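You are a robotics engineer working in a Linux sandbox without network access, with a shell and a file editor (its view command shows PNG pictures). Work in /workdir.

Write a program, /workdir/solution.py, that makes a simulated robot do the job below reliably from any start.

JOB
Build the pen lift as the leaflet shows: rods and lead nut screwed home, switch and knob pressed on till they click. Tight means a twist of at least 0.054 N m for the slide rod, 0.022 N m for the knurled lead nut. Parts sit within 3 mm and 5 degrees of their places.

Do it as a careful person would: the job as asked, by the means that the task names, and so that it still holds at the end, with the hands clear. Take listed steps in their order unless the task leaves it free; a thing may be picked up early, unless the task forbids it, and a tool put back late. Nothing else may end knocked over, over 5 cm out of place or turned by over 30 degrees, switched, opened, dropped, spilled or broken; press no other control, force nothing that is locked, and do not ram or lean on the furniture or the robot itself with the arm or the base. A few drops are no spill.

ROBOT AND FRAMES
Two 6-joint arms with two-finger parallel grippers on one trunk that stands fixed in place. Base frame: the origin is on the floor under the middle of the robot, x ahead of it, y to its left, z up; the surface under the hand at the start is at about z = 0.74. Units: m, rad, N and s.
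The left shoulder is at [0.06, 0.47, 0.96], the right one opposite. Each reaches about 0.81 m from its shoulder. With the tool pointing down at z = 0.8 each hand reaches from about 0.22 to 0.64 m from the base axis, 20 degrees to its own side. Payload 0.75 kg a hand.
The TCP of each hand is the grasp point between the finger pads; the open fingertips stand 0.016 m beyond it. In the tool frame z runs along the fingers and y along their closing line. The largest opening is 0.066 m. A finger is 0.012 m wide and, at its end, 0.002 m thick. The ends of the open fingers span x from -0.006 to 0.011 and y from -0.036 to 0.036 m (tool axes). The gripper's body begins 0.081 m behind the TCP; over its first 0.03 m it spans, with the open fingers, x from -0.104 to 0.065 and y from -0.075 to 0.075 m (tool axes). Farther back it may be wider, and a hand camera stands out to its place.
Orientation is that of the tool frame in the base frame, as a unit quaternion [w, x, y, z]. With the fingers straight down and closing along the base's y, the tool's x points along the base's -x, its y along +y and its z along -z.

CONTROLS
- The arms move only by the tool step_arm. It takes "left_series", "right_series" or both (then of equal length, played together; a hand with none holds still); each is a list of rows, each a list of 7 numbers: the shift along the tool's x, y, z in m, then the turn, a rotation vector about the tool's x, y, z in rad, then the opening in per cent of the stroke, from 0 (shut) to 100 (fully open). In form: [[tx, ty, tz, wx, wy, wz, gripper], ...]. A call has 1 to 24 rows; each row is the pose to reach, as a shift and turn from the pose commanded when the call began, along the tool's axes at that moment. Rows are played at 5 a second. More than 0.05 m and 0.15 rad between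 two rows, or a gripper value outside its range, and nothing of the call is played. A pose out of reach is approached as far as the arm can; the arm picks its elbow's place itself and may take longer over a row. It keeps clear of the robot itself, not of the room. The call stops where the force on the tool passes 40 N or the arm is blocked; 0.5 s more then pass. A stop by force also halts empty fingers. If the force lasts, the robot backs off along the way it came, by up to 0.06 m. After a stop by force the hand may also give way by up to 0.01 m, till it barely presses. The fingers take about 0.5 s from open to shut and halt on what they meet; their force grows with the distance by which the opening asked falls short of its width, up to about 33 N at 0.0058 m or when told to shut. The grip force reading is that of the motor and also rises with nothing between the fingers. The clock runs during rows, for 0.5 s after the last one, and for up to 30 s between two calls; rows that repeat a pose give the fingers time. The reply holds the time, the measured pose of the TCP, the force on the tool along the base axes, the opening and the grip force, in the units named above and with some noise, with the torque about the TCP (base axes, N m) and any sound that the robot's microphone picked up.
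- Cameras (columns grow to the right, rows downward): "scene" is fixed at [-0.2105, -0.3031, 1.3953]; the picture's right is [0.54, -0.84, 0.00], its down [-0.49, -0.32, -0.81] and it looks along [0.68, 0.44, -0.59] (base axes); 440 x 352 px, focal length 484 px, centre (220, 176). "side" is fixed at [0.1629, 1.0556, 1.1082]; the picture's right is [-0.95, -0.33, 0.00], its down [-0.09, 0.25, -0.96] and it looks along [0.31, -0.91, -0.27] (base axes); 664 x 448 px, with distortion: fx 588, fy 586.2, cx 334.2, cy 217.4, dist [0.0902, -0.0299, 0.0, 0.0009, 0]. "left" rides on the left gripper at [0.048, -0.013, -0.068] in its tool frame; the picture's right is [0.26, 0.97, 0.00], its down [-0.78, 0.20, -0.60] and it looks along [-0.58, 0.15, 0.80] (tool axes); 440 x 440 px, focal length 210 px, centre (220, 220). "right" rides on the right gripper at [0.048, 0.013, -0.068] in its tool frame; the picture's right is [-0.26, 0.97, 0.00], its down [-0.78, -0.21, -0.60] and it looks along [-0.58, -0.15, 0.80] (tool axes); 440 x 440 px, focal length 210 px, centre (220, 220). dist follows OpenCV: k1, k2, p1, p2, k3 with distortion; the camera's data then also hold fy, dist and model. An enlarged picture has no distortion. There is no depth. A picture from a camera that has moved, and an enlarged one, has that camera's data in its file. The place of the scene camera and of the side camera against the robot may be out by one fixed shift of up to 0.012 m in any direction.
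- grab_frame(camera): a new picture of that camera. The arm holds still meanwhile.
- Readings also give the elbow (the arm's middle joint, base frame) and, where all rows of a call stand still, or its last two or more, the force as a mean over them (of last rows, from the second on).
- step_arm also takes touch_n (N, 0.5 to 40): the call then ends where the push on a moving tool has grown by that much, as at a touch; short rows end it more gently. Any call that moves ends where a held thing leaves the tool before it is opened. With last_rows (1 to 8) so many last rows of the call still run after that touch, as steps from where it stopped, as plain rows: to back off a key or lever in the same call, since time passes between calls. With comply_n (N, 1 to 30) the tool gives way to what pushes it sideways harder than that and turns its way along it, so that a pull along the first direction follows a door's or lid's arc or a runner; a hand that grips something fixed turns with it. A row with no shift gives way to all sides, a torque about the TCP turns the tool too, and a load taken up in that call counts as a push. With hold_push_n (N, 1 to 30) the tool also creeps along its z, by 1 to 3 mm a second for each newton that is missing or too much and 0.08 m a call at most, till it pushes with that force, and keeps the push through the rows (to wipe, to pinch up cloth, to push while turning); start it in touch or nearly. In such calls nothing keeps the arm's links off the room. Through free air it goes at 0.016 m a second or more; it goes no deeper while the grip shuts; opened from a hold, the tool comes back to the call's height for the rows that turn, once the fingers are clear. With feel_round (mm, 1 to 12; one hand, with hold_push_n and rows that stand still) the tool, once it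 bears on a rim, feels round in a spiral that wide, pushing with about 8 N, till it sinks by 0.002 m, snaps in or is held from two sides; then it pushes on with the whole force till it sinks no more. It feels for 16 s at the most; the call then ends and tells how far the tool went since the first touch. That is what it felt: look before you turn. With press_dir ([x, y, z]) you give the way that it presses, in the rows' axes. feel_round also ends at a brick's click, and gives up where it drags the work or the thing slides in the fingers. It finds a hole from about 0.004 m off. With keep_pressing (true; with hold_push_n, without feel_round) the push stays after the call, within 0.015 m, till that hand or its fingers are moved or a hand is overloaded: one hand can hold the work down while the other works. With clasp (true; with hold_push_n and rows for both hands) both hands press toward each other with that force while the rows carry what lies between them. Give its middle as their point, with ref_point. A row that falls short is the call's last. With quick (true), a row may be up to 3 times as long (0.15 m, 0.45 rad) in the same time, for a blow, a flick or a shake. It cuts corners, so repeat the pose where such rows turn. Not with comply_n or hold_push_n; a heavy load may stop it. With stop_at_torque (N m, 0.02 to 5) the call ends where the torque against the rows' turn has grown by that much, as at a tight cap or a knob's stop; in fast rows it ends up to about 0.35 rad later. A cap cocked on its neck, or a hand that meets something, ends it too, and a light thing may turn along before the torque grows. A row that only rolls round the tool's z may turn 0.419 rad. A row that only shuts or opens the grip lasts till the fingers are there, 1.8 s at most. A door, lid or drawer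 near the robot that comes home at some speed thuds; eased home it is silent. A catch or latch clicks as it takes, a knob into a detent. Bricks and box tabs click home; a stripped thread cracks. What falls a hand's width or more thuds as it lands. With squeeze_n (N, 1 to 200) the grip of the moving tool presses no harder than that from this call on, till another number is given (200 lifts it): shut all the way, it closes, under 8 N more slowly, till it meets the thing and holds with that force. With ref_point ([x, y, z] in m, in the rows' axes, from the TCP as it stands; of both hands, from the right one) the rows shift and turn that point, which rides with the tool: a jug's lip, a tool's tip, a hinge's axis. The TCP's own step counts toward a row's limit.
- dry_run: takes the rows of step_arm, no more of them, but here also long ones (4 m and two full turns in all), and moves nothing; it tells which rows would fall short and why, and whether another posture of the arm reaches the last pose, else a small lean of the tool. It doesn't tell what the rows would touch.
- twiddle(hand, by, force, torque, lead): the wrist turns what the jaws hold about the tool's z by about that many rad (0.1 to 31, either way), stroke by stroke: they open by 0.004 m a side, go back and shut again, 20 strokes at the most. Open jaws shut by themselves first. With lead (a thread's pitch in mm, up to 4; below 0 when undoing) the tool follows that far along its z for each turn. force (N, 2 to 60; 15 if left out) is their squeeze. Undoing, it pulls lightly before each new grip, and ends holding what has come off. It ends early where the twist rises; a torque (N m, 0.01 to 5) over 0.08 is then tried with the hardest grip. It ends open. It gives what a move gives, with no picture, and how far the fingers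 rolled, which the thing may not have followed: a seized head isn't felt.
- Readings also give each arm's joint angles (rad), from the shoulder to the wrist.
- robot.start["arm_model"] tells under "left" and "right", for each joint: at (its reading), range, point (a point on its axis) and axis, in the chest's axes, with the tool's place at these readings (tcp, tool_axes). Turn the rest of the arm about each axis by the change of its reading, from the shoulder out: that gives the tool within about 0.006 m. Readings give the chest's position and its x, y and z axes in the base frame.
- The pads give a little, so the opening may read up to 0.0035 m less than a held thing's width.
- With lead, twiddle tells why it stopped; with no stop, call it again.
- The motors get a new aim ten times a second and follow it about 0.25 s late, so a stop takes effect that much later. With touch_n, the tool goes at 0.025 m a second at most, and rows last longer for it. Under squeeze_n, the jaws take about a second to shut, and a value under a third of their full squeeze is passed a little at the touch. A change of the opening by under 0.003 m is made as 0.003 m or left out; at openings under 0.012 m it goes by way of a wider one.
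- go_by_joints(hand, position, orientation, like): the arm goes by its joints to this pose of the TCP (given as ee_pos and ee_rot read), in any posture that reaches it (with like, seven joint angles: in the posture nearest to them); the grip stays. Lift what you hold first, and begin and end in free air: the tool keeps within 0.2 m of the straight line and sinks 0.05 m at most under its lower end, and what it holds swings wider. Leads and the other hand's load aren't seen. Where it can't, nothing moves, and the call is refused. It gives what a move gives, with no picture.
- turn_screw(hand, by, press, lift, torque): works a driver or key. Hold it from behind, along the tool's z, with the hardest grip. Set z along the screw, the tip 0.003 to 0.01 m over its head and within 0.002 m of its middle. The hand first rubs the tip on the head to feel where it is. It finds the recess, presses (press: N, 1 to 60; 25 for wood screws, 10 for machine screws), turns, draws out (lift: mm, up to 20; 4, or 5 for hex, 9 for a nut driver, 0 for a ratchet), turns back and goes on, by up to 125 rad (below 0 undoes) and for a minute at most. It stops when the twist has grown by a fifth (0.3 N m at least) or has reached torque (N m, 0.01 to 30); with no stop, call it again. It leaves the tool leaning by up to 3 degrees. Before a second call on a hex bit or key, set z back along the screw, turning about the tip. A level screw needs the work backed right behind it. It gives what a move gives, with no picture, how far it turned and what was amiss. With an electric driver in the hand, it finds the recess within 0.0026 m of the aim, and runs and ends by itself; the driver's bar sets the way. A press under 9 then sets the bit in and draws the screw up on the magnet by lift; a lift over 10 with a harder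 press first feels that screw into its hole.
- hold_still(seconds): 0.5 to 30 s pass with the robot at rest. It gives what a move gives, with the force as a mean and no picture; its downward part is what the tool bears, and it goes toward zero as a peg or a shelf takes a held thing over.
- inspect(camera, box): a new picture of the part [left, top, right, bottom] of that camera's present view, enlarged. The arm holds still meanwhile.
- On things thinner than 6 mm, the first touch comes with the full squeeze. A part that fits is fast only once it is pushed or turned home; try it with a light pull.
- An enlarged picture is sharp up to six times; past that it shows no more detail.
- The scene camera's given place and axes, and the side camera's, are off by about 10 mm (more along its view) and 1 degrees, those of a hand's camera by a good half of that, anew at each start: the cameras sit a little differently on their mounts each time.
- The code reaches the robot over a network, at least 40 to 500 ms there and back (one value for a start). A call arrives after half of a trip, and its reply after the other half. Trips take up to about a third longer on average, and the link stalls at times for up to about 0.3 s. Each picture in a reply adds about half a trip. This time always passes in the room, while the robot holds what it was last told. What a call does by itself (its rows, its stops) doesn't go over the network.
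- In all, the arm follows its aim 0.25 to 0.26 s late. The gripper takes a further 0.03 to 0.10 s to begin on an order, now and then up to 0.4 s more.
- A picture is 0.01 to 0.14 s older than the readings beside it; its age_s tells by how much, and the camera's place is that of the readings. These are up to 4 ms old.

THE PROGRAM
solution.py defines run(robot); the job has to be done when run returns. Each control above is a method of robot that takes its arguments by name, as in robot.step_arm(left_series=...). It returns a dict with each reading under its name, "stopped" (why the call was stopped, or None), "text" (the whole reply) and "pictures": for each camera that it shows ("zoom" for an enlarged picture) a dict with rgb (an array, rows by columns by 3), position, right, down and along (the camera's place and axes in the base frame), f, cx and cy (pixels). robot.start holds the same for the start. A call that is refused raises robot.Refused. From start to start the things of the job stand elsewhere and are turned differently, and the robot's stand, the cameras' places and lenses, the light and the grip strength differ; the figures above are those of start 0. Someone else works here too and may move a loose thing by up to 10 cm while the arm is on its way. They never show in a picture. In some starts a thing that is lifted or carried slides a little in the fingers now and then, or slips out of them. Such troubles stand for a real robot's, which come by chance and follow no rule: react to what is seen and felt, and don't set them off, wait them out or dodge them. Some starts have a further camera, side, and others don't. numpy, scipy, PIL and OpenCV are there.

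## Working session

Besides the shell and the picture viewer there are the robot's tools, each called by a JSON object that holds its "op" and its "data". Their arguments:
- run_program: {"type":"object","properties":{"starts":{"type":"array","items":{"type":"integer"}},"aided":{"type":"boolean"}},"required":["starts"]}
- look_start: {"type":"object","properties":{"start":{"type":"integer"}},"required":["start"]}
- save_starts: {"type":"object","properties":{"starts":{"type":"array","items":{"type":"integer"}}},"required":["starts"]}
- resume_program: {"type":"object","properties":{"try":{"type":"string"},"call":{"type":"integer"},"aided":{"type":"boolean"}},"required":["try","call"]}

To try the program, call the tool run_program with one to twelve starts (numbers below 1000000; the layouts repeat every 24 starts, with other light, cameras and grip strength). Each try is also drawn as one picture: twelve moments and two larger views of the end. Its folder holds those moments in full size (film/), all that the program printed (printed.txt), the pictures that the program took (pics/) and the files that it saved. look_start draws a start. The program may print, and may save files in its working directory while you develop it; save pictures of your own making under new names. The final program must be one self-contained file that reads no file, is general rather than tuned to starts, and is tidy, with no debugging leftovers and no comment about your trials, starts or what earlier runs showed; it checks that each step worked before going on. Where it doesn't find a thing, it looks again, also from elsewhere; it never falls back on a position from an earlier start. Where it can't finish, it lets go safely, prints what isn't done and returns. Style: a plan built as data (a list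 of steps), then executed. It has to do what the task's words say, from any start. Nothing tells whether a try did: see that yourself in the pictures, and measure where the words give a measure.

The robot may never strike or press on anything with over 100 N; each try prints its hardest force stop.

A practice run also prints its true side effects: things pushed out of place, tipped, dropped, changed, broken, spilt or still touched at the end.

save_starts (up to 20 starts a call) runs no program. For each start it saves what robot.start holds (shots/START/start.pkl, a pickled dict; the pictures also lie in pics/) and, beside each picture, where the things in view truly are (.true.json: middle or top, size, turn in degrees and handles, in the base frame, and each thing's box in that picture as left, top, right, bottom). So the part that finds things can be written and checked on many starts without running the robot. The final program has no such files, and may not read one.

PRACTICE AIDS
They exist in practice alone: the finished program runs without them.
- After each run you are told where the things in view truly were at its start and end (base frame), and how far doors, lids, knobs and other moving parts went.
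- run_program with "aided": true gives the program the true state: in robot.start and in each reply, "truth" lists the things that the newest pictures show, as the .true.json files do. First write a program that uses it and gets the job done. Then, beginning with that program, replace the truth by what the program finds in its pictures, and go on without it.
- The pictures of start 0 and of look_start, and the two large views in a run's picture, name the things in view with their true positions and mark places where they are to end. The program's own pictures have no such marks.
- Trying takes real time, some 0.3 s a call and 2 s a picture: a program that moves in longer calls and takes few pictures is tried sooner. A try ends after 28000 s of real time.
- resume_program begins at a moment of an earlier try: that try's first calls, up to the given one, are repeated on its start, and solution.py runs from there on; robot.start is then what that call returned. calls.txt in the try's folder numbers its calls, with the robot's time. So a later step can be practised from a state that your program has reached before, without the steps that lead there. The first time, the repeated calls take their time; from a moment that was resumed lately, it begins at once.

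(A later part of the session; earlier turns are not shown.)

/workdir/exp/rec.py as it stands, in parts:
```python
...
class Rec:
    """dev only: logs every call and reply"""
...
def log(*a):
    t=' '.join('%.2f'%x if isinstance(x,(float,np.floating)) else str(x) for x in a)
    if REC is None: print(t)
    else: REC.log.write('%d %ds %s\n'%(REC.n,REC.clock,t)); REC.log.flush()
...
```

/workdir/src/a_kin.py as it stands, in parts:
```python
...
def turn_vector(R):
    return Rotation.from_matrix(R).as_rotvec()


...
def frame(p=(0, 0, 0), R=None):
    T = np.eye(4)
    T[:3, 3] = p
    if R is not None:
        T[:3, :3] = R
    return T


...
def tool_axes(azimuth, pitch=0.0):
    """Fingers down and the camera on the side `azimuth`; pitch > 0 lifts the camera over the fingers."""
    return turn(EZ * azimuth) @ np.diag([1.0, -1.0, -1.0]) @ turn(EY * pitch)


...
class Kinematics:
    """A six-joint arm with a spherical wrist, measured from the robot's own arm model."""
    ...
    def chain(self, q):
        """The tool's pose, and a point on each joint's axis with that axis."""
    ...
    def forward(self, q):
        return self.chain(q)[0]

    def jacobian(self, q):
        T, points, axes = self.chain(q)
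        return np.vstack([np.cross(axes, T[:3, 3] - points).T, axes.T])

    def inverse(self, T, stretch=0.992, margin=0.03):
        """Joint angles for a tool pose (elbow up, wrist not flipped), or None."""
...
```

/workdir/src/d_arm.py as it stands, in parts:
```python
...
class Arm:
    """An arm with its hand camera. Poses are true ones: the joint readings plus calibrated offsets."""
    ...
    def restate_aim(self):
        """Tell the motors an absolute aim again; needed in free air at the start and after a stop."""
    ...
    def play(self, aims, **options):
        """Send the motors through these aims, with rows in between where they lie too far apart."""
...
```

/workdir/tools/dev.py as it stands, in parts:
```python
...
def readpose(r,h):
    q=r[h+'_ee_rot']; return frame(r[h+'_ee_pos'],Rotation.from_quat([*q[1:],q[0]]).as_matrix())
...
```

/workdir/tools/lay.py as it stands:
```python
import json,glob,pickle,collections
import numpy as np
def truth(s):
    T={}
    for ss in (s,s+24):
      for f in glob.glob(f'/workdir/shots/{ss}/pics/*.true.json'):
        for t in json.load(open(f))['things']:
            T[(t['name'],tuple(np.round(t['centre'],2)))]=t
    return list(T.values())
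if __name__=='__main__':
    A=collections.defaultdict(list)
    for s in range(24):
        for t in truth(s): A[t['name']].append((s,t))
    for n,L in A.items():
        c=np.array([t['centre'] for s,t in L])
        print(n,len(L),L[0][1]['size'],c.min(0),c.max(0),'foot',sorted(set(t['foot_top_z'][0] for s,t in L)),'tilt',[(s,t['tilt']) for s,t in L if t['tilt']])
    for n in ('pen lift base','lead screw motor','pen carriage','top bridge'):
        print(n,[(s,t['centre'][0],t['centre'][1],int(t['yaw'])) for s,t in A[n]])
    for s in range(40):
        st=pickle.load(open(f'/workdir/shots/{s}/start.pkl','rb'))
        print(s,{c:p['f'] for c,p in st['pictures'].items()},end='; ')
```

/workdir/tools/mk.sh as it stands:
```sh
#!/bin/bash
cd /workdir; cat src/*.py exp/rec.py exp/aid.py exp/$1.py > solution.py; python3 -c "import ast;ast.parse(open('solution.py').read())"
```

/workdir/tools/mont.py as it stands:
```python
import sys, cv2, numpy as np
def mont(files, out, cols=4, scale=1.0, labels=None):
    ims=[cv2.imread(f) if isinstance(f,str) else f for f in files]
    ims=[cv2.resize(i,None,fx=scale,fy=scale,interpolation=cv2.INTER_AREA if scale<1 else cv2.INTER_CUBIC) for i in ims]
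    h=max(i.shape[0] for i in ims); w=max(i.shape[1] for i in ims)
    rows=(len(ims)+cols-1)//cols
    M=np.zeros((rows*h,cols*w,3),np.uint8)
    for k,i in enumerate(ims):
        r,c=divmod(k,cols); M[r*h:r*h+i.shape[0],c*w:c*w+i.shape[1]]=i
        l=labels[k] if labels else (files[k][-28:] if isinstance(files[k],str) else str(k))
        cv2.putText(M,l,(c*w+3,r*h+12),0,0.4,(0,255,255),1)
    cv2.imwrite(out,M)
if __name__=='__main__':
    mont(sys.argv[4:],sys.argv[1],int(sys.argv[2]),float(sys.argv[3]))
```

View /workdir/view/m.png

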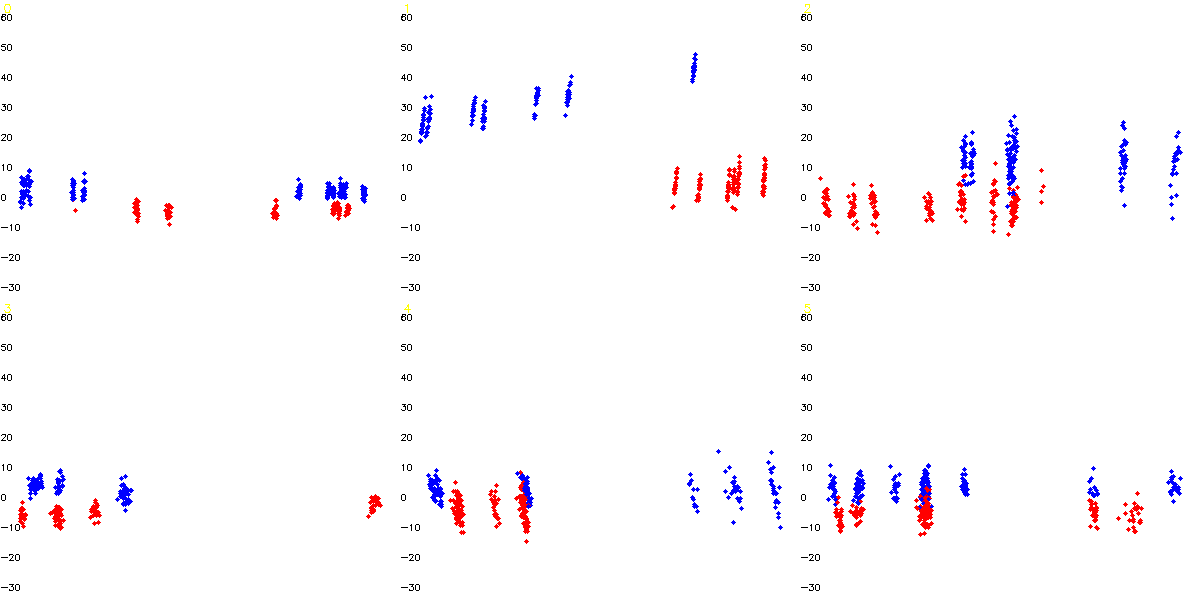

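```bash
cd /workdir && cat exp/e4.py exp/e5.py exp/e6.py | cut -c1-170; cat tools/fr5.py | cut -c1-200; ls runs/008_start0 runs/010_start0 runs/011_start0
```

```text
def play(s,qs,tag,g=100):
    T0=inv(s.k.forward(s.q)); rows=[]
    for q in qs:
        T=T0@s.k.forward(q); rows.append([*T[:3,3].tolist(),*turn_vector(T[:3,:3]).tolist(),g])
    s.q=qs[-1]
    return s.rec(s.robot.step_arm(**{s.hand+'_series': rows}),tag)
def run(robot):
    a=Raw(robot,'left')
    try:
        q0=a.k.inverse(frame([0.42,0.2,0.96],tool_axes(np.pi)))
        sg=np.array([1,1,-1,1,1,1]); d=sg*np.array([.025,.06,.045,.025,.025,.025])
        a.go(q0-d); play(a,[q0-d/2,q0,q0,q0],'pre')
        for i in range(15): play(a,[a.q],'zero')
        for i in range(25): play(a,[a.q+sg*0.0004],'tiny')
        for i in range(15): play(a,[a.q+sg*0.002]*2,'small')
        play(a,[a.q-sg*np.array([.003,.02,.008,.003,.003,.003])]*2,'relax')
        for i in range(10): play(a,[a.q],'zero2')
        for i in range(10):
            a.go(q0-d); play(a,[q0-d/2,q0,q0,q0],'rep')
    finally:
        pickle.dump(dict(log=LOG,start=robot.start),open('log.pkl','wb'))
def play(s,qs,tag,g=100):
    T0=inv(s.k.forward(s.q)); rows=[]
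    for q in qs:
        T=T0@s.k.forward(q); rows.append([*T[:3,3].tolist(),*turn_vector(T[:3,:3]).tolist(),g])
    s.q=qs[-1]
    s.rec(s.robot.step_arm(**{s.hand+'_series': rows}),tag)
    p=s.robot.grab_frame(camera=s.hand)['pictures'][s.hand]; LOG[-1]['cam']={k:v for k,v in p.items() if k!='rgb'}
def run(robot):
    a=Raw(robot,'left'); import os
    n=int(os.getcwd().split('start')[-1])//24
    try:
        q0=a.k.inverse(frame([0.42,0.2,0.96],tool_axes(np.pi))); H=np.array([6,30,15,8,8,8])*1e-3
        for j in range(6):
            a.sync(q0)
            play(a,[q0+H*s for s in np.repeat(np.linspace(1.1,0,12)*(-1)**np.arange(12),2)],'pre')
            for i in range(5): play(a,[a.q]*5,'zero')
            for i in range(30): play(a,[a.q+np.eye(6)[j]*(0.001 if i or j!=1 else 0.012)]*2,'j%d'%j)
    finally:
        pickle.dump(dict(log=LOG,start=robot.start),open('log.pkl','wb'))
def play(s,qs,tag,g=100,**kw):
    T0=inv(s.k.forward(s.q)); rows=[]
    for q in qs:
        T=T0@s.k.forward(q); rows.append([*T[:3,3].tolist(),*turn_vector(T[:3,:3]).tolist(),g])
    s.q=qs[-1]
    return s.rec(s.robot.step_arm(**{s.hand+'_series': rows},**kw),tag)
def run(robot):
    a=Raw(robot,'left'); np.set_printoptions(precision=2,suppress=True)
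    try:
        q0=a.k.inverse(frame([0.42,0.2,0.9],tool_axes(np.pi)))
        sg=np.array([1,1,-1,1,1,1]); d=sg*np.array([.025,.06,.045,.025,.025,.025])
        q1=a.k.inverse(frame([0.42,0.2,0.94],tool_axes(np.pi)))
        a.go(q0)
        M={'gbj':lambda:(a.sync(q0-d),a.sync(q0)),
           'fast':lambda:(a.go(q0-d),play(a,[q0-d/2,q0],'f')),
           'slow':lambda:(a.go(q0-d),play(a,[q0-d*s for s in np.linspace(1,0,12)**2],'s')),
           'zfast':lambda:(a.go(q1),play(a,[(q0+q1)/2,q0],'f')),
           'zslow':lambda:(a.go(q1),play(a,[q0+(q1-q0)*s for s in np.linspace(1,0,12)**2],'s')),
           'zgbj':lambda:(a.go(q1),a.sync(q0)),
           'ztouch':lambda:(a.go(q1),play(a,[(q0+q1)/2,q0],'f',touch_n=30)),
           }
        for n,f in M.items():
            a.sync(q0); t=time.time()
            R=[f()[1] for i in range(10)]
            P=np.array([r['left_ee_pos'] for r in R])-[0.42,0.2,0.9]; J=np.array([r['left_joint angles'] for r in R])[:,a.k.JOINTS]-q0
            print(n,P.mean(0)*1000,P.std(0)*1000,J.mean(0)*1000,J.std(0)*1000,round((R[-1]['clock']-R[0]['clock'])/9,1),round((time.time()-t)/10,1))
    finally:
        pickle.dump(dict(log=LOG,start=robot.start),open('log.pkl','wb'))
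src=open('/workdir/tools/errm.py').read(); exec(src[:src.index("if __name__")])
from plot import *
ims=[]
D=pickle.load(open(f'runs/010_start0/log.pkl','rb'));h='left'
k=Kinematics(D['start'],h)
S=[r for r in D['log'] if r['tag'] not in('go','sync')]
F=[f for f in sorted(glob.glob('runs/010_start0/pics/*left.png')) if '000_' not in f]; print(len(F),len(S))
dq=np.array([13,1,6,-47,-11,-5])*1e-3
for j in range(6):
    B=S[j*36:j*36+36]; out=[];raw=[]
    for r,f in zip(B,F[j*36:]):
        q=k.inverse(campose(r['cam'])@inv(X[h]),1,-1); v=View(dict(r['cam'],rgb=cv2.imread(f)),k.forward(q+dq)@X[h])
        g=cv2.cvtColor(v.rgb,cv2.COLOR_BGR2GRAY)
        if r is B[0]:
            g0,v0=g,v; c=v.project(np.array([0.507,0.233,0.755])); m=np.zeros_like(g); cv2.circle(m,tuple(c.astype(int).tolist()),50,255,-1)
            p0=cv2.goodFeaturesToTrack(g,30,0.02,4,mask=m); P=v.on_level(p0[:,0],0.755)
        p1,st,_=cv2.calcOpticalFlowPyrLK(g0,g,p0,None,winSize=(13,13),maxLevel=2)
        s=v.depth(P).mean()/v.f*1000
        out.append(np.r_[np.median(p1[:,0]-v.project(P),0)*s, np.median(v.project(P)-v.seen_from(k.forward(r['cmd']+dq)@X[h]).project(P),0)*s])
    out=np.array(out); ims.append(plot(out-out[0],'j%d true-read(r,g) read-cmd(b,y) mm'%j,400,240))
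grid(ims,3)
runs/008_start0:
calls.txt
film
film.png
log.pkl
pics
printed.txt
solution.py

runs/010_start0:
calls.txt
film
film.png
log.pkl
pics
printed.txt
solution.py

runs/011_start0:
calls.txt
film
film.png
log.pkl
pics
printed.txt
solution.py
```

```bash
cd /workdir && cat > /tmp/a.py <<'E'
exec(open('/workdir/tools/dev.py').read())
D=pickle.load(open('runs/008_start0/log.pkl','rb')); k=Kinematics(D['start'],'left'); h='left'
R=[r for r in D['log'] if r['tag'] in('zero','zero2','rep','small')]
for r in R:
    q=k.inverse(readpose(r,h),1,-1); J=k.jacobian(q); T,p,ax=k.chain(q)
    F=np.array(r[h+'_ft_force']); M=np.array(r[h+'_torque'])
    print(r['tag'],((q-r['cmd'])*1e3).round(1),F,M,'p',(T[:3,3]*1e3).round(1))
E
python3 /tmp/a.py
```

```text
zero [-1.9 -1.  20.3 -3.3 -7.  -5.2] [-11.7   8.5  -2.7] [-0.04 -0.13 -0.06] p [417.7 203.6 954.5]
zero [-1.7 -0.4 19.1 -3.3 -6.3 -4.9] [-9.6  8.2 -2.4] [-0.02 -0.11 -0.04] p [417.8 203.4 954.6]
zero [ -1.7  -2.   21.8  -2.9 -10.3  -5. ] [-9.   7.6 -0.6] [ 0.   -0.14 -0.05] p [417.8 203.3 954.5]
zero [-1.5 -1.4 20.6 -2.9 -9.6 -4.8] [-8.7  6.6 -1.5] [ 0.03 -0.1  -0.05] p [417.9 203.1 954.6]
zero [-1.4 -0.9 19.9 -2.9 -9.4 -4.8] [-7.7  7.5 -1.3] [-0.05 -0.13 -0.05] p [418.  203.  954.6]
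zero [-1.4 -0.5 18.9 -2.9 -8.8 -4.7] [-7.5  6.3 -0.6] [-0.01 -0.11 -0.05] p [418.1 202.9 954.7]
zero [-0.9  0.9 17.1 -2.9 -8.4 -4.3] [-7.3  6.6 -1.1] [ 0.   -0.09 -0.05] p [418.3 202.5 954.6]
zero [-0.9  1.4 16.4 -2.9 -8.2 -4.2] [-6.1  5.  -0.8] [-0.01 -0.09 -0.02] p [418.4 202.4 954.6]
zero [-0.7  1.6 16.1 -2.9 -8.  -4.1] [-5.9  5.   0.4] [ 0.02 -0.1  -0.04] p [418.4 202.3 954.6]
zero [-0.5  1.8 16.  -2.9 -8.2 -3.9] [-5.9  4.4 -1.1] [-0.02 -0.06 -0.04] p [418.4 202.2 954.5]
zero [-0.5  2.3 15.3 -2.9 -8.  -3.8] [-5.7  4.3  0.2] [ 0.01 -0.09 -0.03] p [418.5 202.1 954.5]
zero [-0.5  2.3 15.3 -2.9 -8.  -3.8] [-5.3  3.9  0.2] [ 0.   -0.1  -0.03] p [418.5 202.1 954.5]
zero [-0.3  2.6 15.2 -2.9 -8.2 -3.7] [-5.3  4.1 -0.4] [ 0.04 -0.05 -0.03] p [418.5 202.  954.4]
zero [ 0.2  2.4 14.1 -2.9 -6.9 -3.2] [-4.3  4.1  0.3] [-0.01 -0.04 -0.01] p [418.4 201.8 954.8]
zero [ 0.2  2.5 14.3 -2.9 -7.2 -3.2] [-4.1  3.7  0.2] [ 0.   -0.05 -0.05] p [418.4 201.8 954.7]
small [-1.5  4.6 10.8 -7.7 -5.4 -2.4] [-8.8  8.2 -1.8] [-0.14 -0.34 -0.05] p [415.8 196.2 952.9]
small [-3.   5.4 12.8  1.  -3.1 -4.2] [-12.4   9.5  -2.8] [-0.13 -0.31  0.01] p [413.7 194.9 951.7]
small [-4.7  7.6 10.  -1.3 -1.8 -5.8] [-13.1   9.9  -4.5] [-0.16 -0.3  -0.02] p [414.1 194.5 951.2]
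small [-6.   4.6 12.9 -1.7 -4.8 -9.4] [-11.5   9.4  -2.8] [-0.03 -0.15 -0.02] p [413.7 194.  951.4]
small [-4.4  7.3 11.4 -4.4 -2.5 -9.6] [-13.6  10.9  -3.7] [-0.17 -0.32 -0.03] p [412.8 192.8 950.3]
small [-2.9  6.  12.  -6.3 -3.8 -8.2] [-8.6  8.1 -0.8] [-0.02 -0.15 -0.04] p [412.  191.4 950.4]
small [-3.2  4.7 13.2 -8.2 -5.8 -8.6] [-11.4   9.6  -2.5] [-0.04 -0.17 -0.06] p [411.7 190.7 950.3]
small [-3.1  9.3  7.3 -0.9  1.7 -6.2] [-11.4   9.2  -3. ] [-0.11 -0.15 -0.01] p [410.1 188.4 949.7]
small [-3.1  7.3  9.6 -2.5 -3.5 -6.3] [-8.5  7.1 -0.5] [ 0.09 -0.05  0.  ] p [409.9 187.3 949.6]
small [-4.7  5.7 11.  -4.5 -5.2 -8. ] [-5.1  4.9 -0.5] [ 0.11  0.05 -0.01] p [409.9 187.1 949.6]
small [-4.7  5.5 11.3 -5.5 -3.  -8.1] [-10.7  10.3  -3.2] [-0.17 -0.33 -0.02] p [408.9 186.5 949.3]
small [-4.   4.7 13.3 -4.5 -5.9 -8.1] [-12.3  11.   -4. ] [-0.18 -0.28 -0.06] p [407.9 185.  948.8]
small [-1.7  4.6 12.5 -7.9 -6.  -5.5] [-11.6  10.2  -3.1] [-0.07 -0.25 -0.01] p [407.1 183.5 948.7]
small [-4.1  5.5 12.8  1.  -2.3 -7.9] [-12.8  10.6  -3. ] [-0.12 -0.24 -0.03] p [405.3 182.4 948. ]
small [-3.9  3.9 13.4 -2.2 -4.9 -7.5] [-6.8  6.3 -0.6] [ 0.17  0.28 -0.05] p [405.2 181.5 948.2]
zero2 [-1.1 24.2  3.9  0.8 -0.7 -4.7] [-2.2  0.9 -3.4] [-0.1  -0.09  0.03] p [405.4 181.5 948.5]
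zero2 [-1.3 24.4  3.3  0.8 -0.3 -4.8] [-2.8  1.3 -2. ] [-0.08 -0.11  0.04] p [405.5 181.5 948.6]
zero2 [-1.1 24.2  3.7  0.8 -0.4 -4.7] [-0.4  1.3 -1.9] [-0.04 -0.1   0.04] p [405.4 181.5 948.6]
zero2 [-1.3 24.3  3.1  0.8  0.  -4.8] [-1.5  0.  -2. ] [-0.03 -0.07  0.04] p [405.5 181.5 948.7]
zero2 [-1.3 24.3  2.8  0.8  0.3 -4.8] [-1.4  0.2 -1.6] [-0.06 -0.06  0.01] p [405.5 181.5 948.8]
zero2 [-1.4 24.4  2.2  0.8  0.8 -4.9] [-0.7  0.8 -0.6] [-0.07 -0.05  0.  ] p [405.6 181.5 948.9]
zero2 [-1.4 24.4  2.   0.8  1.1 -4.9] [-1.5  0.4 -0.8] [-0.03 -0.03  0.  ] p [405.6 181.5 949. ]
zero2 [-1.5 24.6  1.6  0.8  1.2 -5. ] [-1.4  0.2 -1.1] [-0.07 -0.07  0.02] p [405.7 181.5 949. ]
zero2 [-1.5 24.6  1.3  0.8  1.5 -5. ] [-1.   0.  -0.4] [-0.05 -0.05  0.02] p [405.7 181.5 949.1]
zero2 [-1.6 26.3 -1.1  0.7  2.2 -5. ] [ 0.1 -0.8 -1. ] [-0.04 -0.07  0.05] p [406.1 181.2 949. ]
rep [-2.9  8.7  7.1 -2.6  0.9 -8.3] [-13.1  10.3  -4.8] [-0.14 -0.31 -0.08] p [419.4 202.7 954. ]
rep [-2.   6.3 10.5 -2.5 -0.1 -7.5] [-13.2  10.5  -3.6] [-0.17 -0.29 -0.07] p [418.6 202.8 954.1]
rep [-2.7  4.5 16.3 -3.8 -5.7 -7.9] [-13.   10.1  -4. ] [-0.11 -0.32 -0.05] p [418.6 203.5 953.2]
rep [ -7.6   3.5  17.   -1.4  -2.1 -13.3] [-12.8  10.3  -3.9] [-0.16 -0.3  -0.07] p [418.9 205.4 953.5]
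rep [-6.9  4.1 15.2 -3.4 -7.  -4.2] [-12.8  10.9  -3.9] [-0.14 -0.29 -0.02] p [420.1 204.6 953.7]
rep [-3.2  9.2  8.2 -8.3 -1.4 -7.4] [-13.2   9.4  -4. ] [-0.13 -0.29 -0.05] p [420.3 203.6 953.5]
rep [-2.8  5.7 14.3 -6.6 -5.2 -7.3] [-13.6   9.4  -4.3] [-0.15 -0.3  -0.04] p [419.3 203.7 953.3]
rep [ -2.    2.5  21.5  -5.  -10.5  -4.9] [-9.8  6.6 -0.7] [ 0.1  -0.01 -0.06] p [418.2 203.7 952.6]
rep [-5.3  5.8 14.3 -3.8 -5.  -8.5] [-13.3  11.   -4.5] [-0.14 -0.33 -0.02] p [419.6 204.2 953.2]
rep [ -5.9   2.4  21.7  -2.2 -10.1  -9.4] [-12.8  10.4  -4.2] [-0.1  -0.28 -0.06] p [418.8 204.7 952.6]
```

```bash
cd /workdir && cat runs/011_start0/printed.txt; cat > /tmp/a.py <<'E'
exec(open('/workdir/tools/dev.py').read())
D=pickle.load(open('runs/011_start0/log.pkl','rb')); k=Kinematics(D['start'],'left'); h='left'
for tag in ('s','f'):
  R=[r for r in D['log'] if r['tag']==tag]
  for i in range(0,len(R),10):
    X=np.array([np.r_[readpose(r,h)[:3,3]-k.forward(r['cmd'])[:3,3],turn_vector(readpose(r,h)[:3,:3]@k.forward(r['cmd'])[:3,:3].T)] for r in R[i:i+10]])*1e3
    F=np.array([np.r_[r[h+'_ft_force'],r[h+'_torque']] for r in R[i:i+10]])
    print(tag,X.std(0),F.mean(0),F.std(0))
    if tag=='s': print((X-X.mean(0)).round(1).T)
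E
python3 /tmp/a.py
```

```text
gbj [-2.3   4.25 -5.05] [0.24 0.26 0.29] [-3.4   1.43 15.96 -1.1  -3.08 -6.1 ] [1.58 2.4  2.97 2.3  4.66 2.62] 2.2 2.4
fast [-2.59  3.37 -4.61] [0.34 0.65 0.61] [-1.4   2.33 13.26 -3.5   0.12 -1.1 ] [2.07 2.21 3.09 2.38 3.95 2.42] 2.5 2.8
slow [-2.47  3.36 -4.93] [0.37 0.33 0.22] [-1.    3.03 13.06 -4.6  -0.78 -2.3 ] [1.02 1.4  2.54 3.1  3.07 1.17] 4.5 4.7
zfast [ 0.11 -0.06 -0.15] [0.54 0.57 0.67] [ 0.1   3.83 -5.74 -0.2   7.52 -3.7 ] [0.8  2.33 2.89 0.6  1.66 1.25] 2.6 2.5
zslow [-0.39 -0.01 -0.81] [0.28 0.15 0.26] [ 0.5   3.43 -2.84  0.    5.12 -4.5 ] [0.   1.4  1.68 0.   0.49 0.  ] 4.5 4.5
zgbj [-0.12 -0.14  0.1 ] [0.22 0.16 0.27] [ 0.5   3.23 -5.54  0.    7.52 -4.5 ] [0.   0.89 1.55 0.   1.08 0.  ] 2.5 2.4
ztouch [-0.2  -0.26 -0.99] [0.5  0.42 0.59] [ 0.5   4.73 -3.84  2.    4.82 -4.5 ] [0.   1.91 3.23 0.   1.58 0.  ] 3.7 4.8
s [0.37 0.33 0.22 1.4  3.1  2.15] [-11.19   8.99  -0.79  -0.05  -0.14  -0.04] [1.07 1.01 0.76 0.08 0.15 0.03]
[[-0.1  0.1  0.1 -0.2  0.5 -0.3 -0.5  0.1 -0.2  0.8]
 [ 0.4  0.   0.1  0.1  0.2 -0.3 -0.6 -0.3 -0.4  0.4]
 [ 0.1 -0.2  0.1 -0.6  0.   0.   0.1  0.2 -0.1  0.1]
 [-0.2  1.8  1.8 -0.2 -0.2 -0.2 -2.2 -0.2 -2.2  1.8]
 [-2.  -0.  -2.  -2.  -2.  -2.   6.   0.   6.  -2. ]
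 [-0.4  1.6 -2.4 -2.4 -2.4 -0.4  3.6 -0.4  3.6 -0.4]]
s [0.28 0.15 0.26 0.   0.   0.  ] [ 3.21 -2.19  5.83  0.21  0.27 -0.01] [0.61 0.35 0.41 0.02 0.01 0.02]
[[ 0.3  0.2  0.2 -0.1 -0.  -0.1 -0.7  0.3 -0.1  0.1]
 [-0.2  0.1 -0.1 -0.1 -0.2 -0.1  0.3  0.1  0.   0.1]
 [ 0.4 -0.3  0.3  0.1 -0.1  0.2  0.  -0.2 -0.5  0. ]
 [-0.  -0.  -0.  -0.  -0.  -0.  -0.  -0.  -0.  -0. ]
 [ 0.   0.   0.   0.   0.   0.   0.   0.   0.   0. ]
 [-0.  -0.  -0.  -0.  -0.  -0.  -0.  -0.  -0.  -0. ]]
f [0.34 0.65 0.61 2.05 2.69 2.23] [-12.77  10.08  -1.54  -0.13  -0.3   -0.06] [0.46 0.4  0.42 0.03 0.02 0.02]
f [0.54 0.57 0.67 0.6  0.6  0.8 ] [ 2.61 -2.12  5.47  0.21  0.2  -0.02] [0.47 0.74 0.48 0.02 0.02 0.03]
f [0.5  0.42 0.59 0.98 0.   0.  ] [ 3.05 -2.23  5.56  0.2   0.26 -0.01] [0.57 0.49 0.32 0.03 0.02 0.02]
```

```bash
cd /workdir && cat > /tmp/a.py <<'E'
exec(open('/workdir/tools/dev.py').read())
D=pickle.load(open('runs/008_start0/log.pkl','rb')); k=Kinematics(D['start'],'left'); h='left'
R=[r for r in D['log'] if r['tag'] in('tiny',)]
for r in R:
    q=k.inverse(readpose(r,h),1,-1); T=readpose(r,h)
    print(((q-r['cmd'])*1e3).round(1),r[h+'_ft_force'],r[h+'_torque'],'p',(T[:3,3]*1e3).round(1))
E
python3 /tmp/a.py; cat > exp/e10.py <<'E'
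def run(robot):
    robot=Rec(robot); a=Arm(robot,'left'); a.restate_aim(); n=int(os.getcwd().split('start')[-1])//24
    q0=a.kin.inverse(frame([0.42,0.2,0.93],tool_axes(np.pi)))
    d=np.array([1,1,-1,1,1,1])*np.array([.025,.06,.045,.025,.025,.025])
    V={'geo2':[.5**i for i in range(1,12)]+[0],'geo4':[.25**i for i in range(1,7)]+[0],'tail':[.5,.1,.02,1e-4,0],'tail3':[.5,.1,.02,1e-3,0],'lin':list(np.linspace(.8,0,9)),'two':[.5,.1,.02]}
    for name in list(V)[n::3]:
        X=[]
        for i in range(14):
            a.play([q0-d]*2+[q0-d*s for s in V[name]])
            if name=='two': a.play([q0-d*.0199])
            X.append(np.r_[a.reading[:3,3]-a.kin.forward(q0)[:3,3],turn_vector(a.reading[:3,:3]@a.kin.forward(q0)[:3,:3].T),np.array(a.reply['left_torque'])/10]*1e3)
        print(name,np.mean(X,0),np.std(X,0).round(2).tolist())
E
tools/mk.sh e10
```

```text
[-0.   2.3 14.4 -3.3 -7.5 -3.4] [-5.9, 4.3, -1.5] [-0.11, -0.25, -0.06] p [418.4 201.7 954.7]
[-0.4  2.4 14.1 -3.7 -7.6 -3.8] [-4.3, 4.2, -0.8] [-0.12, -0.2, -0.04] p [418.5 201.6 954.7]
[-0.5  1.5 15.5 -3.2 -4.3  1.9] [-10.0, 9.1, -3.8] [-0.15, -0.32, -0.06] p [417.5 202.  954.6]
[-0.9  1.5 15.  -3.6 -4.1  1.5] [-9.2, 7.2, -2.1] [-0.02, -0.16, -0.03] p [417.6 201.9 954.7]
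[-1.8  4.9 12.2 -2.8 -3.6  0.4] [-13.4, 11.6, -4.0] [-0.14, -0.27, -0.03] p [418.1 201.5 953.9]
[-1.6  4.3 12.4 -4.4 -5.   0.9] [-12.0, 9.8, -3.8] [-0.13, -0.23, -0.05] p [418.3 201.3 954.1]
[-1.7  4.4 11.5 -4.8 -4.8  0.7] [-11.6, 8.9, -2.9] [-0.14, -0.27, -0.08] p [418.4 201.1 954.2]
[-1.5  3.9 12.1 -5.2 -5.2  0.9] [-8.7, 6.5, -2.6] [-0.02, -0.16, -0.04] p [418.2 200.9 954.2]
[-0.8  3.9 11.6 -5.6 -5.1  1.7] [-8.4, 6.3, -1.4] [-0.03, -0.15, -0.05] p [418.  200.4 954.3]
[-1.4  6.7  9.2 -3.9  0.1  2.6] [-13.1, 10.1, -3.3] [-0.14, -0.33, 0.01] p [417.5 200.4 953.7]
[-1.6  6.8  8.1 -4.3  0.7  0.4] [-12.7, 9.9, -4.4] [-0.15, -0.29, -0.04] p [417.6 200.2 953.9]
[-1.9  7.2  6.9 -4.7  1.1  0.1] [-8.6, 7.0, -1.1] [0.01, -0.11, 0.01] p [417.8 200.  954. ]
[-2.1  7.1  7.  -5.1  0.8 -0.1] [-8.1, 5.9, 0.5] [0.0, -0.1, -0.04] p [417.8 199.9 954. ]
[-2.9  6.4  8.4 -3.9 -1.6 -1.2] [-9.0, 7.5, -2.4] [-0.04, -0.2, -0.01] p [417.8 199.7 953.8]
[-3.   6.6  7.5 -4.3 -1.3 -1.4] [-9.3, 7.1, -1.5] [-0.04, -0.17, 0.0] p [417.9 199.5 953.9]
[-1.6  5.4  9.5 -5.9 -4.1  0.3] [-8.1, 5.9, -1.1] [-0.06, -0.18, -0.04] p [417.6 199.  953.8]
[-1.3  5.6  8.  -6.3 -3.2  0.6] [-7.4, 7.0, -1.8] [-0.1, -0.19, 0.0] p [417.6 198.6 954.1]
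[-1.7  5.6  7.4 -6.7 -3.   0.2] [-7.0, 6.1, -1.1] [-0.06, -0.21, -0.04] p [417.7 198.5 954.2]
[-1.4  5.6  7.5 -7.1 -3.5  0.5] [-0.8, 0.8, 2.8] [0.13, 0.13, -0.03] p [417.6 198.2 954.1]
[-0.7  5.8  7.6 -6.2 -2.7  0.9] [-6.3, 5.7, -0.8] [-0.1, -0.27, -0.01] p [417.  197.7 953.9]
[-0.9  5.7  7.9 -6.6 -3.3  0.7] [-5.7, 4.6, -1.0] [-0.08, -0.26, -0.04] p [417.  197.6 953.8]
[-1.2  5.1  9.  -7.  -4.1  0.4] [-5.8, 5.8, -0.5] [-0.12, -0.25, -0.01] p [416.9 197.6 953.7]
[-1.6  5.9  7.5 -6.2 -2.3 -2.2] [-5.6, 5.5, -0.4] [-0.03, -0.18, -0.08] p [416.8 197.4 953.7]
[-1.8  5.8  7.8 -6.6 -2.9 -2.5] [-5.0, 5.1, 0.4] [-0.09, -0.19, -0.01] p [416.8 197.3 953.6]
[-2.1  5.2  8.8 -7.  -3.7 -2.7] [-4.8, 4.3, 0.7] [-0.06, -0.18, -0.06] p [416.7 197.3 953.5]
```

{"op": "run_program", "data": {"starts": [0,24,48], "aided": true}}

```text
start 0: the program ran to its end; ended at 84 s after 29 calls; force stops 0; side effects: none; picture: runs/017_start0/film.png
truly, at the start (base frame, m): pen lift base middle [0.507, 0.233, 0.755], turned -102.0 degrees; lead screw motor middle [0.67, 0.546, 0.817], turned -27.0 degrees; pen carriage middle [0.373, 0.44, 0.759], turned -90.0 degrees; stop sleeve middle [0.504, 0.496, 0.766], turned -147.0 degrees; linear bearing middle [0.298, -0.144, 0.754], turned -13.0 degrees; rubber bumper middle [0.47, 0.058, 0.754], turned -90.0 degrees; stop sleeve middle [0.443, 0.473, 0.766], turned -90.0 degrees; linear bearing middle [0.409, -0.076, 0.763], turned 63.0 degrees; rubber bumper middle [0.47, 0.0, 0.754], turned -90.0 degrees; top bridge middle [0.406, 0.055, 0.763], turned -153.0 degrees; red-sealed bearing middle [0.47, -0.056, 0.758], turned -90.0 degrees; plotter pen middle [0.447, 0.386, 0.803], turned -90.0 degrees; copper pen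 weight middle [0.609, 0.165, 0.747], turned -172.0 degrees; slide rod middle [0.511, 0.453, 0.81], turned -90.0 degrees; slide rod middle [0.511, 0.388, 0.81], turned -90.0 degrees; knurled lead nut middle [0.272, -0.073, 0.748], turned 53.0 degrees
truly, at the end (base frame, m): pen lift base middle [0.507, 0.233, 0.755], turned -102.0 degrees; lead screw motor middle [0.67, 0.546, 0.817], turned -27.0 degrees; pen carriage middle [0.373, 0.44, 0.759], turned -90.0 degrees; stop sleeve middle [0.504, 0.496, 0.766], turned -147.0 degrees; linear bearing middle [0.298, -0.144, 0.754], turned -13.0 degrees; rubber bumper middle [0.47, 0.058, 0.754], turned -90.0 degrees; stop sleeve middle [0.443, 0.473, 0.766], turned -90.0 degrees; linear bearing middle [0.409, -0.076, 0.763], turned 63.0 degrees; rubber bumper middle [0.47, 0.0, 0.754], turned -90.0 degrees; top bridge middle [0.406, 0.055, 0.763], turned -153.0 degrees; red-sealed bearing middle [0.47, -0.056, 0.758], turned -90.0 degrees; plotter pen middle [0.447, 0.386, 0.803], turned -90.0 degrees; copper pen weight middle [0.609, 0.165, 0.747], turned -172.0 degrees; slide rod middle [0.511, 0.453, 0.81], turned -90.0 degrees; slide rod middle [0.511, 0.388, 0.81], turned -90.0 degrees; knurled lead nut middle [0.272, -0.073, 0.748], turned 53.0 degrees
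geo2 [-2.1  2.7 -5.   9.1  8.6 -0.4 -0.1 -8.7 -3.1] [0.4, 0.52, 0.37, 1.64, 2.19, 2.16, 11.13, 13.73, 2.96]
tail3 [ -2.    3.1  -5.4   9.3   8.9  -1.4 -12.5 -28.4  -4.4] [0.45, 0.51, 0.32, 1.62, 1.64, 3.16, 4.53, 5.92, 2.89]

start 24: the program ran to its end; ended at 74 s after 29 calls; force stops 0; side effects: none; picture: runs/017_start24/film.png
truly, at the start (base frame, m): pen lift base middle [0.507, 0.233, 0.755], turned -102.0 degrees; lead screw motor middle [0.67, 0.546, 0.817], turned -27.0 degrees; pen carriage middle [0.373, 0.44, 0.759], turned -90.0 degrees; stop sleeve middle [0.504, 0.496, 0.766], turned -147.0 degrees; linear bearing middle [0.298, -0.144, 0.754], turned -13.0 degrees; rubber bumper middle [0.47, 0.058, 0.754], turned -90.0 degrees; stop sleeve middle [0.443, 0.473, 0.766], turned -90.0 degrees; linear bearing middle [0.409, -0.076, 0.763], turned 63.0 degrees; rubber bumper middle [0.47, 0.0, 0.754], turned -90.0 degrees; top bridge middle [0.406, 0.055, 0.763], turned -153.0 degrees; red-sealed bearing middle [0.47, -0.056, 0.758], turned -90.0 degrees; plotter pen middle [0.447, 0.386, 0.803], turned -90.0 degrees; copper pen weight middle [0.609, 0.165, 0.747], turned -172.0 degrees; slide rod middle [0.511, 0.453, 0.81], turned -90.0 degrees; slide rod middle [0.511, 0.388, 0.81], turned -90.0 degrees; knurled lead nut middle [0.272, -0.073, 0.748], turned 53.0 degrees
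truly, at the end (base frame, m): pen lift base middle [0.507, 0.233, 0.755], turned -102.0 degrees; lead screw motor middle [0.67, 0.546, 0.817], turned -27.0 degrees; pen carriage middle [0.373, 0.44, 0.759], turned -90.0 degrees; stop sleeve middle [0.504, 0.496, 0.766], turned -147.0 degrees; linear bearing middle [0.298, -0.144, 0.754], turned -13.0 degrees; rubber bumper middle [0.47, 0.058, 0.754], turned -90.0 degrees; stop sleeve middle [0.443, 0.473, 0.766], turned -90.0 degrees; linear bearing middle [0.409, -0.076, 0.763], turned 63.0 degrees; rubber bumper middle [0.47, 0.0, 0.754], turned -90.0 degrees; top bridge middle [0.406, 0.055, 0.763], turned -153.0 degrees; red-sealed bearing middle [0.47, -0.056, 0.758], turned -90.0 degrees; plotter pen middle [0.447, 0.386, 0.803], turned -90.0 degrees; copper pen weight middle [0.609, 0.165, 0.747], turned -172.0 degrees; slide rod middle [0.511, 0.453, 0.81], turned -90.0 degrees; slide rod middle [0.511, 0.388, 0.81], turned -90.0 degrees; knurled lead nut middle [0.272, -0.073, 0.748], turned 53.0 degrees
geo4 [ -2.    3.2  -5.3  10.4   7.9  -0.6  -6.7 -20.7  -5.6] [0.36, 0.34, 0.29, 1.55, 2.2, 3.66, 6.44, 9.08, 1.91]
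lin [ -2.1   3.5  -5.4  11.4   7.1  -2.6 -10.1 -25.6  -5.1] [0.43, 0.29, 0.32, 2.32, 2.47, 2.44, 4.5, 7.33, 2.12]

start 48: the program ran to its end; ended at 74 s after 43 calls; force stops 0; side effects: none; picture: runs/017_start48/film.png
truly, at the start (base frame, m): pen lift base middle [0.507, 0.233, 0.755], turned -102.0 degrees; lead screw motor middle [0.67, 0.546, 0.817], turned -27.0 degrees; pen carriage middle [0.373, 0.44, 0.759], turned -90.0 degrees; stop sleeve middle [0.504, 0.496, 0.766], turned -147.0 degrees; linear bearing middle [0.298, -0.144, 0.754], turned -13.0 degrees; rubber bumper middle [0.47, 0.058, 0.754], turned -90.0 degrees; stop sleeve middle [0.443, 0.473, 0.766], turned -90.0 degrees; linear bearing middle [0.409, -0.076, 0.763], turned 63.0 degrees; rubber bumper middle [0.47, 0.0, 0.754], turned -90.0 degrees; top bridge middle [0.406, 0.055, 0.763], turned -153.0 degrees; red-sealed bearing middle [0.47, -0.056, 0.758], turned -90.0 degrees; plotter pen middle [0.447, 0.386, 0.803], turned -90.0 degrees; copper pen weight middle [0.609, 0.165, 0.747], turned -172.0 degrees; slide rod middle [0.511, 0.453, 0.81], turned -90.0 degrees; slide rod middle [0.511, 0.388, 0.81], turned -90.0 degrees; knurled lead nut middle [0.272, -0.073, 0.748], turned 53.0 degrees
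truly, at the end (base frame, m): pen lift base middle [0.507, 0.233, 0.755], turned -102.0 degrees; lead screw motor middle [0.67, 0.546, 0.817], turned -27.0 degrees; pen carriage middle [0.373, 0.44, 0.759], turned -90.0 degrees; stop sleeve middle [0.504, 0.496, 0.766], turned -147.0 degrees; linear bearing middle [0.298, -0.144, 0.754], turned -13.0 degrees; rubber bumper middle [0.47, 0.058, 0.754], turned -90.0 degrees; stop sleeve middle [0.443, 0.473, 0.766], turned -90.0 degrees; linear bearing middle [0.409, -0.076, 0.763], turned 63.0 degrees; rubber bumper middle [0.47, 0.0, 0.754], turned -90.0 degrees; top bridge middle [0.406, 0.055, 0.763], turned -153.0 degrees; red-sealed bearing middle [0.47, -0.056, 0.758], turned -90.0 degrees; plotter pen middle [0.447, 0.386, 0.803], turned -90.0 degrees; copper pen weight middle [0.609, 0.165, 0.747], turned -172.0 degrees; slide rod middle [0.511, 0.453, 0.81], turned -90.0 degrees; slide rod middle [0.511, 0.388, 0.81], turned -90.0 degrees; knurled lead nut middle [0.272, -0.073, 0.748], turned 53.0 degrees
tail [ -2.1   3.5  -5.7   9.   10.1   0.3 -13.9 -28.4  -4.7] [0.43, 0.46, 0.42, 1.96, 1.6, 2.71, 4.08, 4.61, 3.19]
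two [ -1.8   3.8  -5.    8.3   7.6   0.6  -9.4 -26.5  -5.4] [0.7, 0.5, 0.47, 1.83, 1.55, 0.9, 5.64, 5.9, 1.95]
```

```bash
cd /workdir && wc -l src/*.py exp/*.py tools/* && cat src/a_kin.py src/d_arm.py
```

```text
    144 src/a_kin.py
    316 src/b_fit.py
     67 src/c_hand.py
    168 src/d_arm.py
    124 src/e_parts.py
    110 src/f_survey.py
    110 src/g_bench.py
     38 src/h_plan.py
    107 src/i_grasp.py
    149 src/k_build.py
     26 exp/aid.py
     45 exp/e1.py
     12 exp/e10.py
     43 exp/e2.py
     44 exp/e3.py
     21 exp/e4.py
     19 exp/e5.py
     28 exp/e6.py
     17 exp/e7.py
     18 exp/e8.py
     11 exp/e9.py
     24 exp/raw.py
     59 exp/rec.py
      0 tools/__pycache__
     11 tools/aims.py
     12 tools/dbg.py
     56 tools/dev.py
     14 tools/dim2.py
     11 tools/dimhead.py
     30 tools/dims.py
     22 tools/errl.py
     31 tools/errm.py
     11 tools/fg.py
     20 tools/fr.py
     12 tools/fr2.py
      9 tools/fr3.py
     12 tools/fr4.py
     21 tools/fr5.py
     15 tools/fr6.py
     14 tools/fr7.py
      7 tools/fr8.py
     11 tools/fr9.py
     15 tools/lagdata.py
     21 tools/lay.py
     16 tools/leaf.py
      2 tools/mk.sh
     14 tools/mont.py
     17 tools/plot.py
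     15 tools/proj.py
      9 tools/show.py
     17 tools/t_cal.py
     26 tools/t_cal2.py
     25 tools/t_col.py
     11 tools/t_map.py
     20 tools/t_mount.py
      6 tools/tag.py
   2233 totalwc: tools/__pycache__: Is a directory
```

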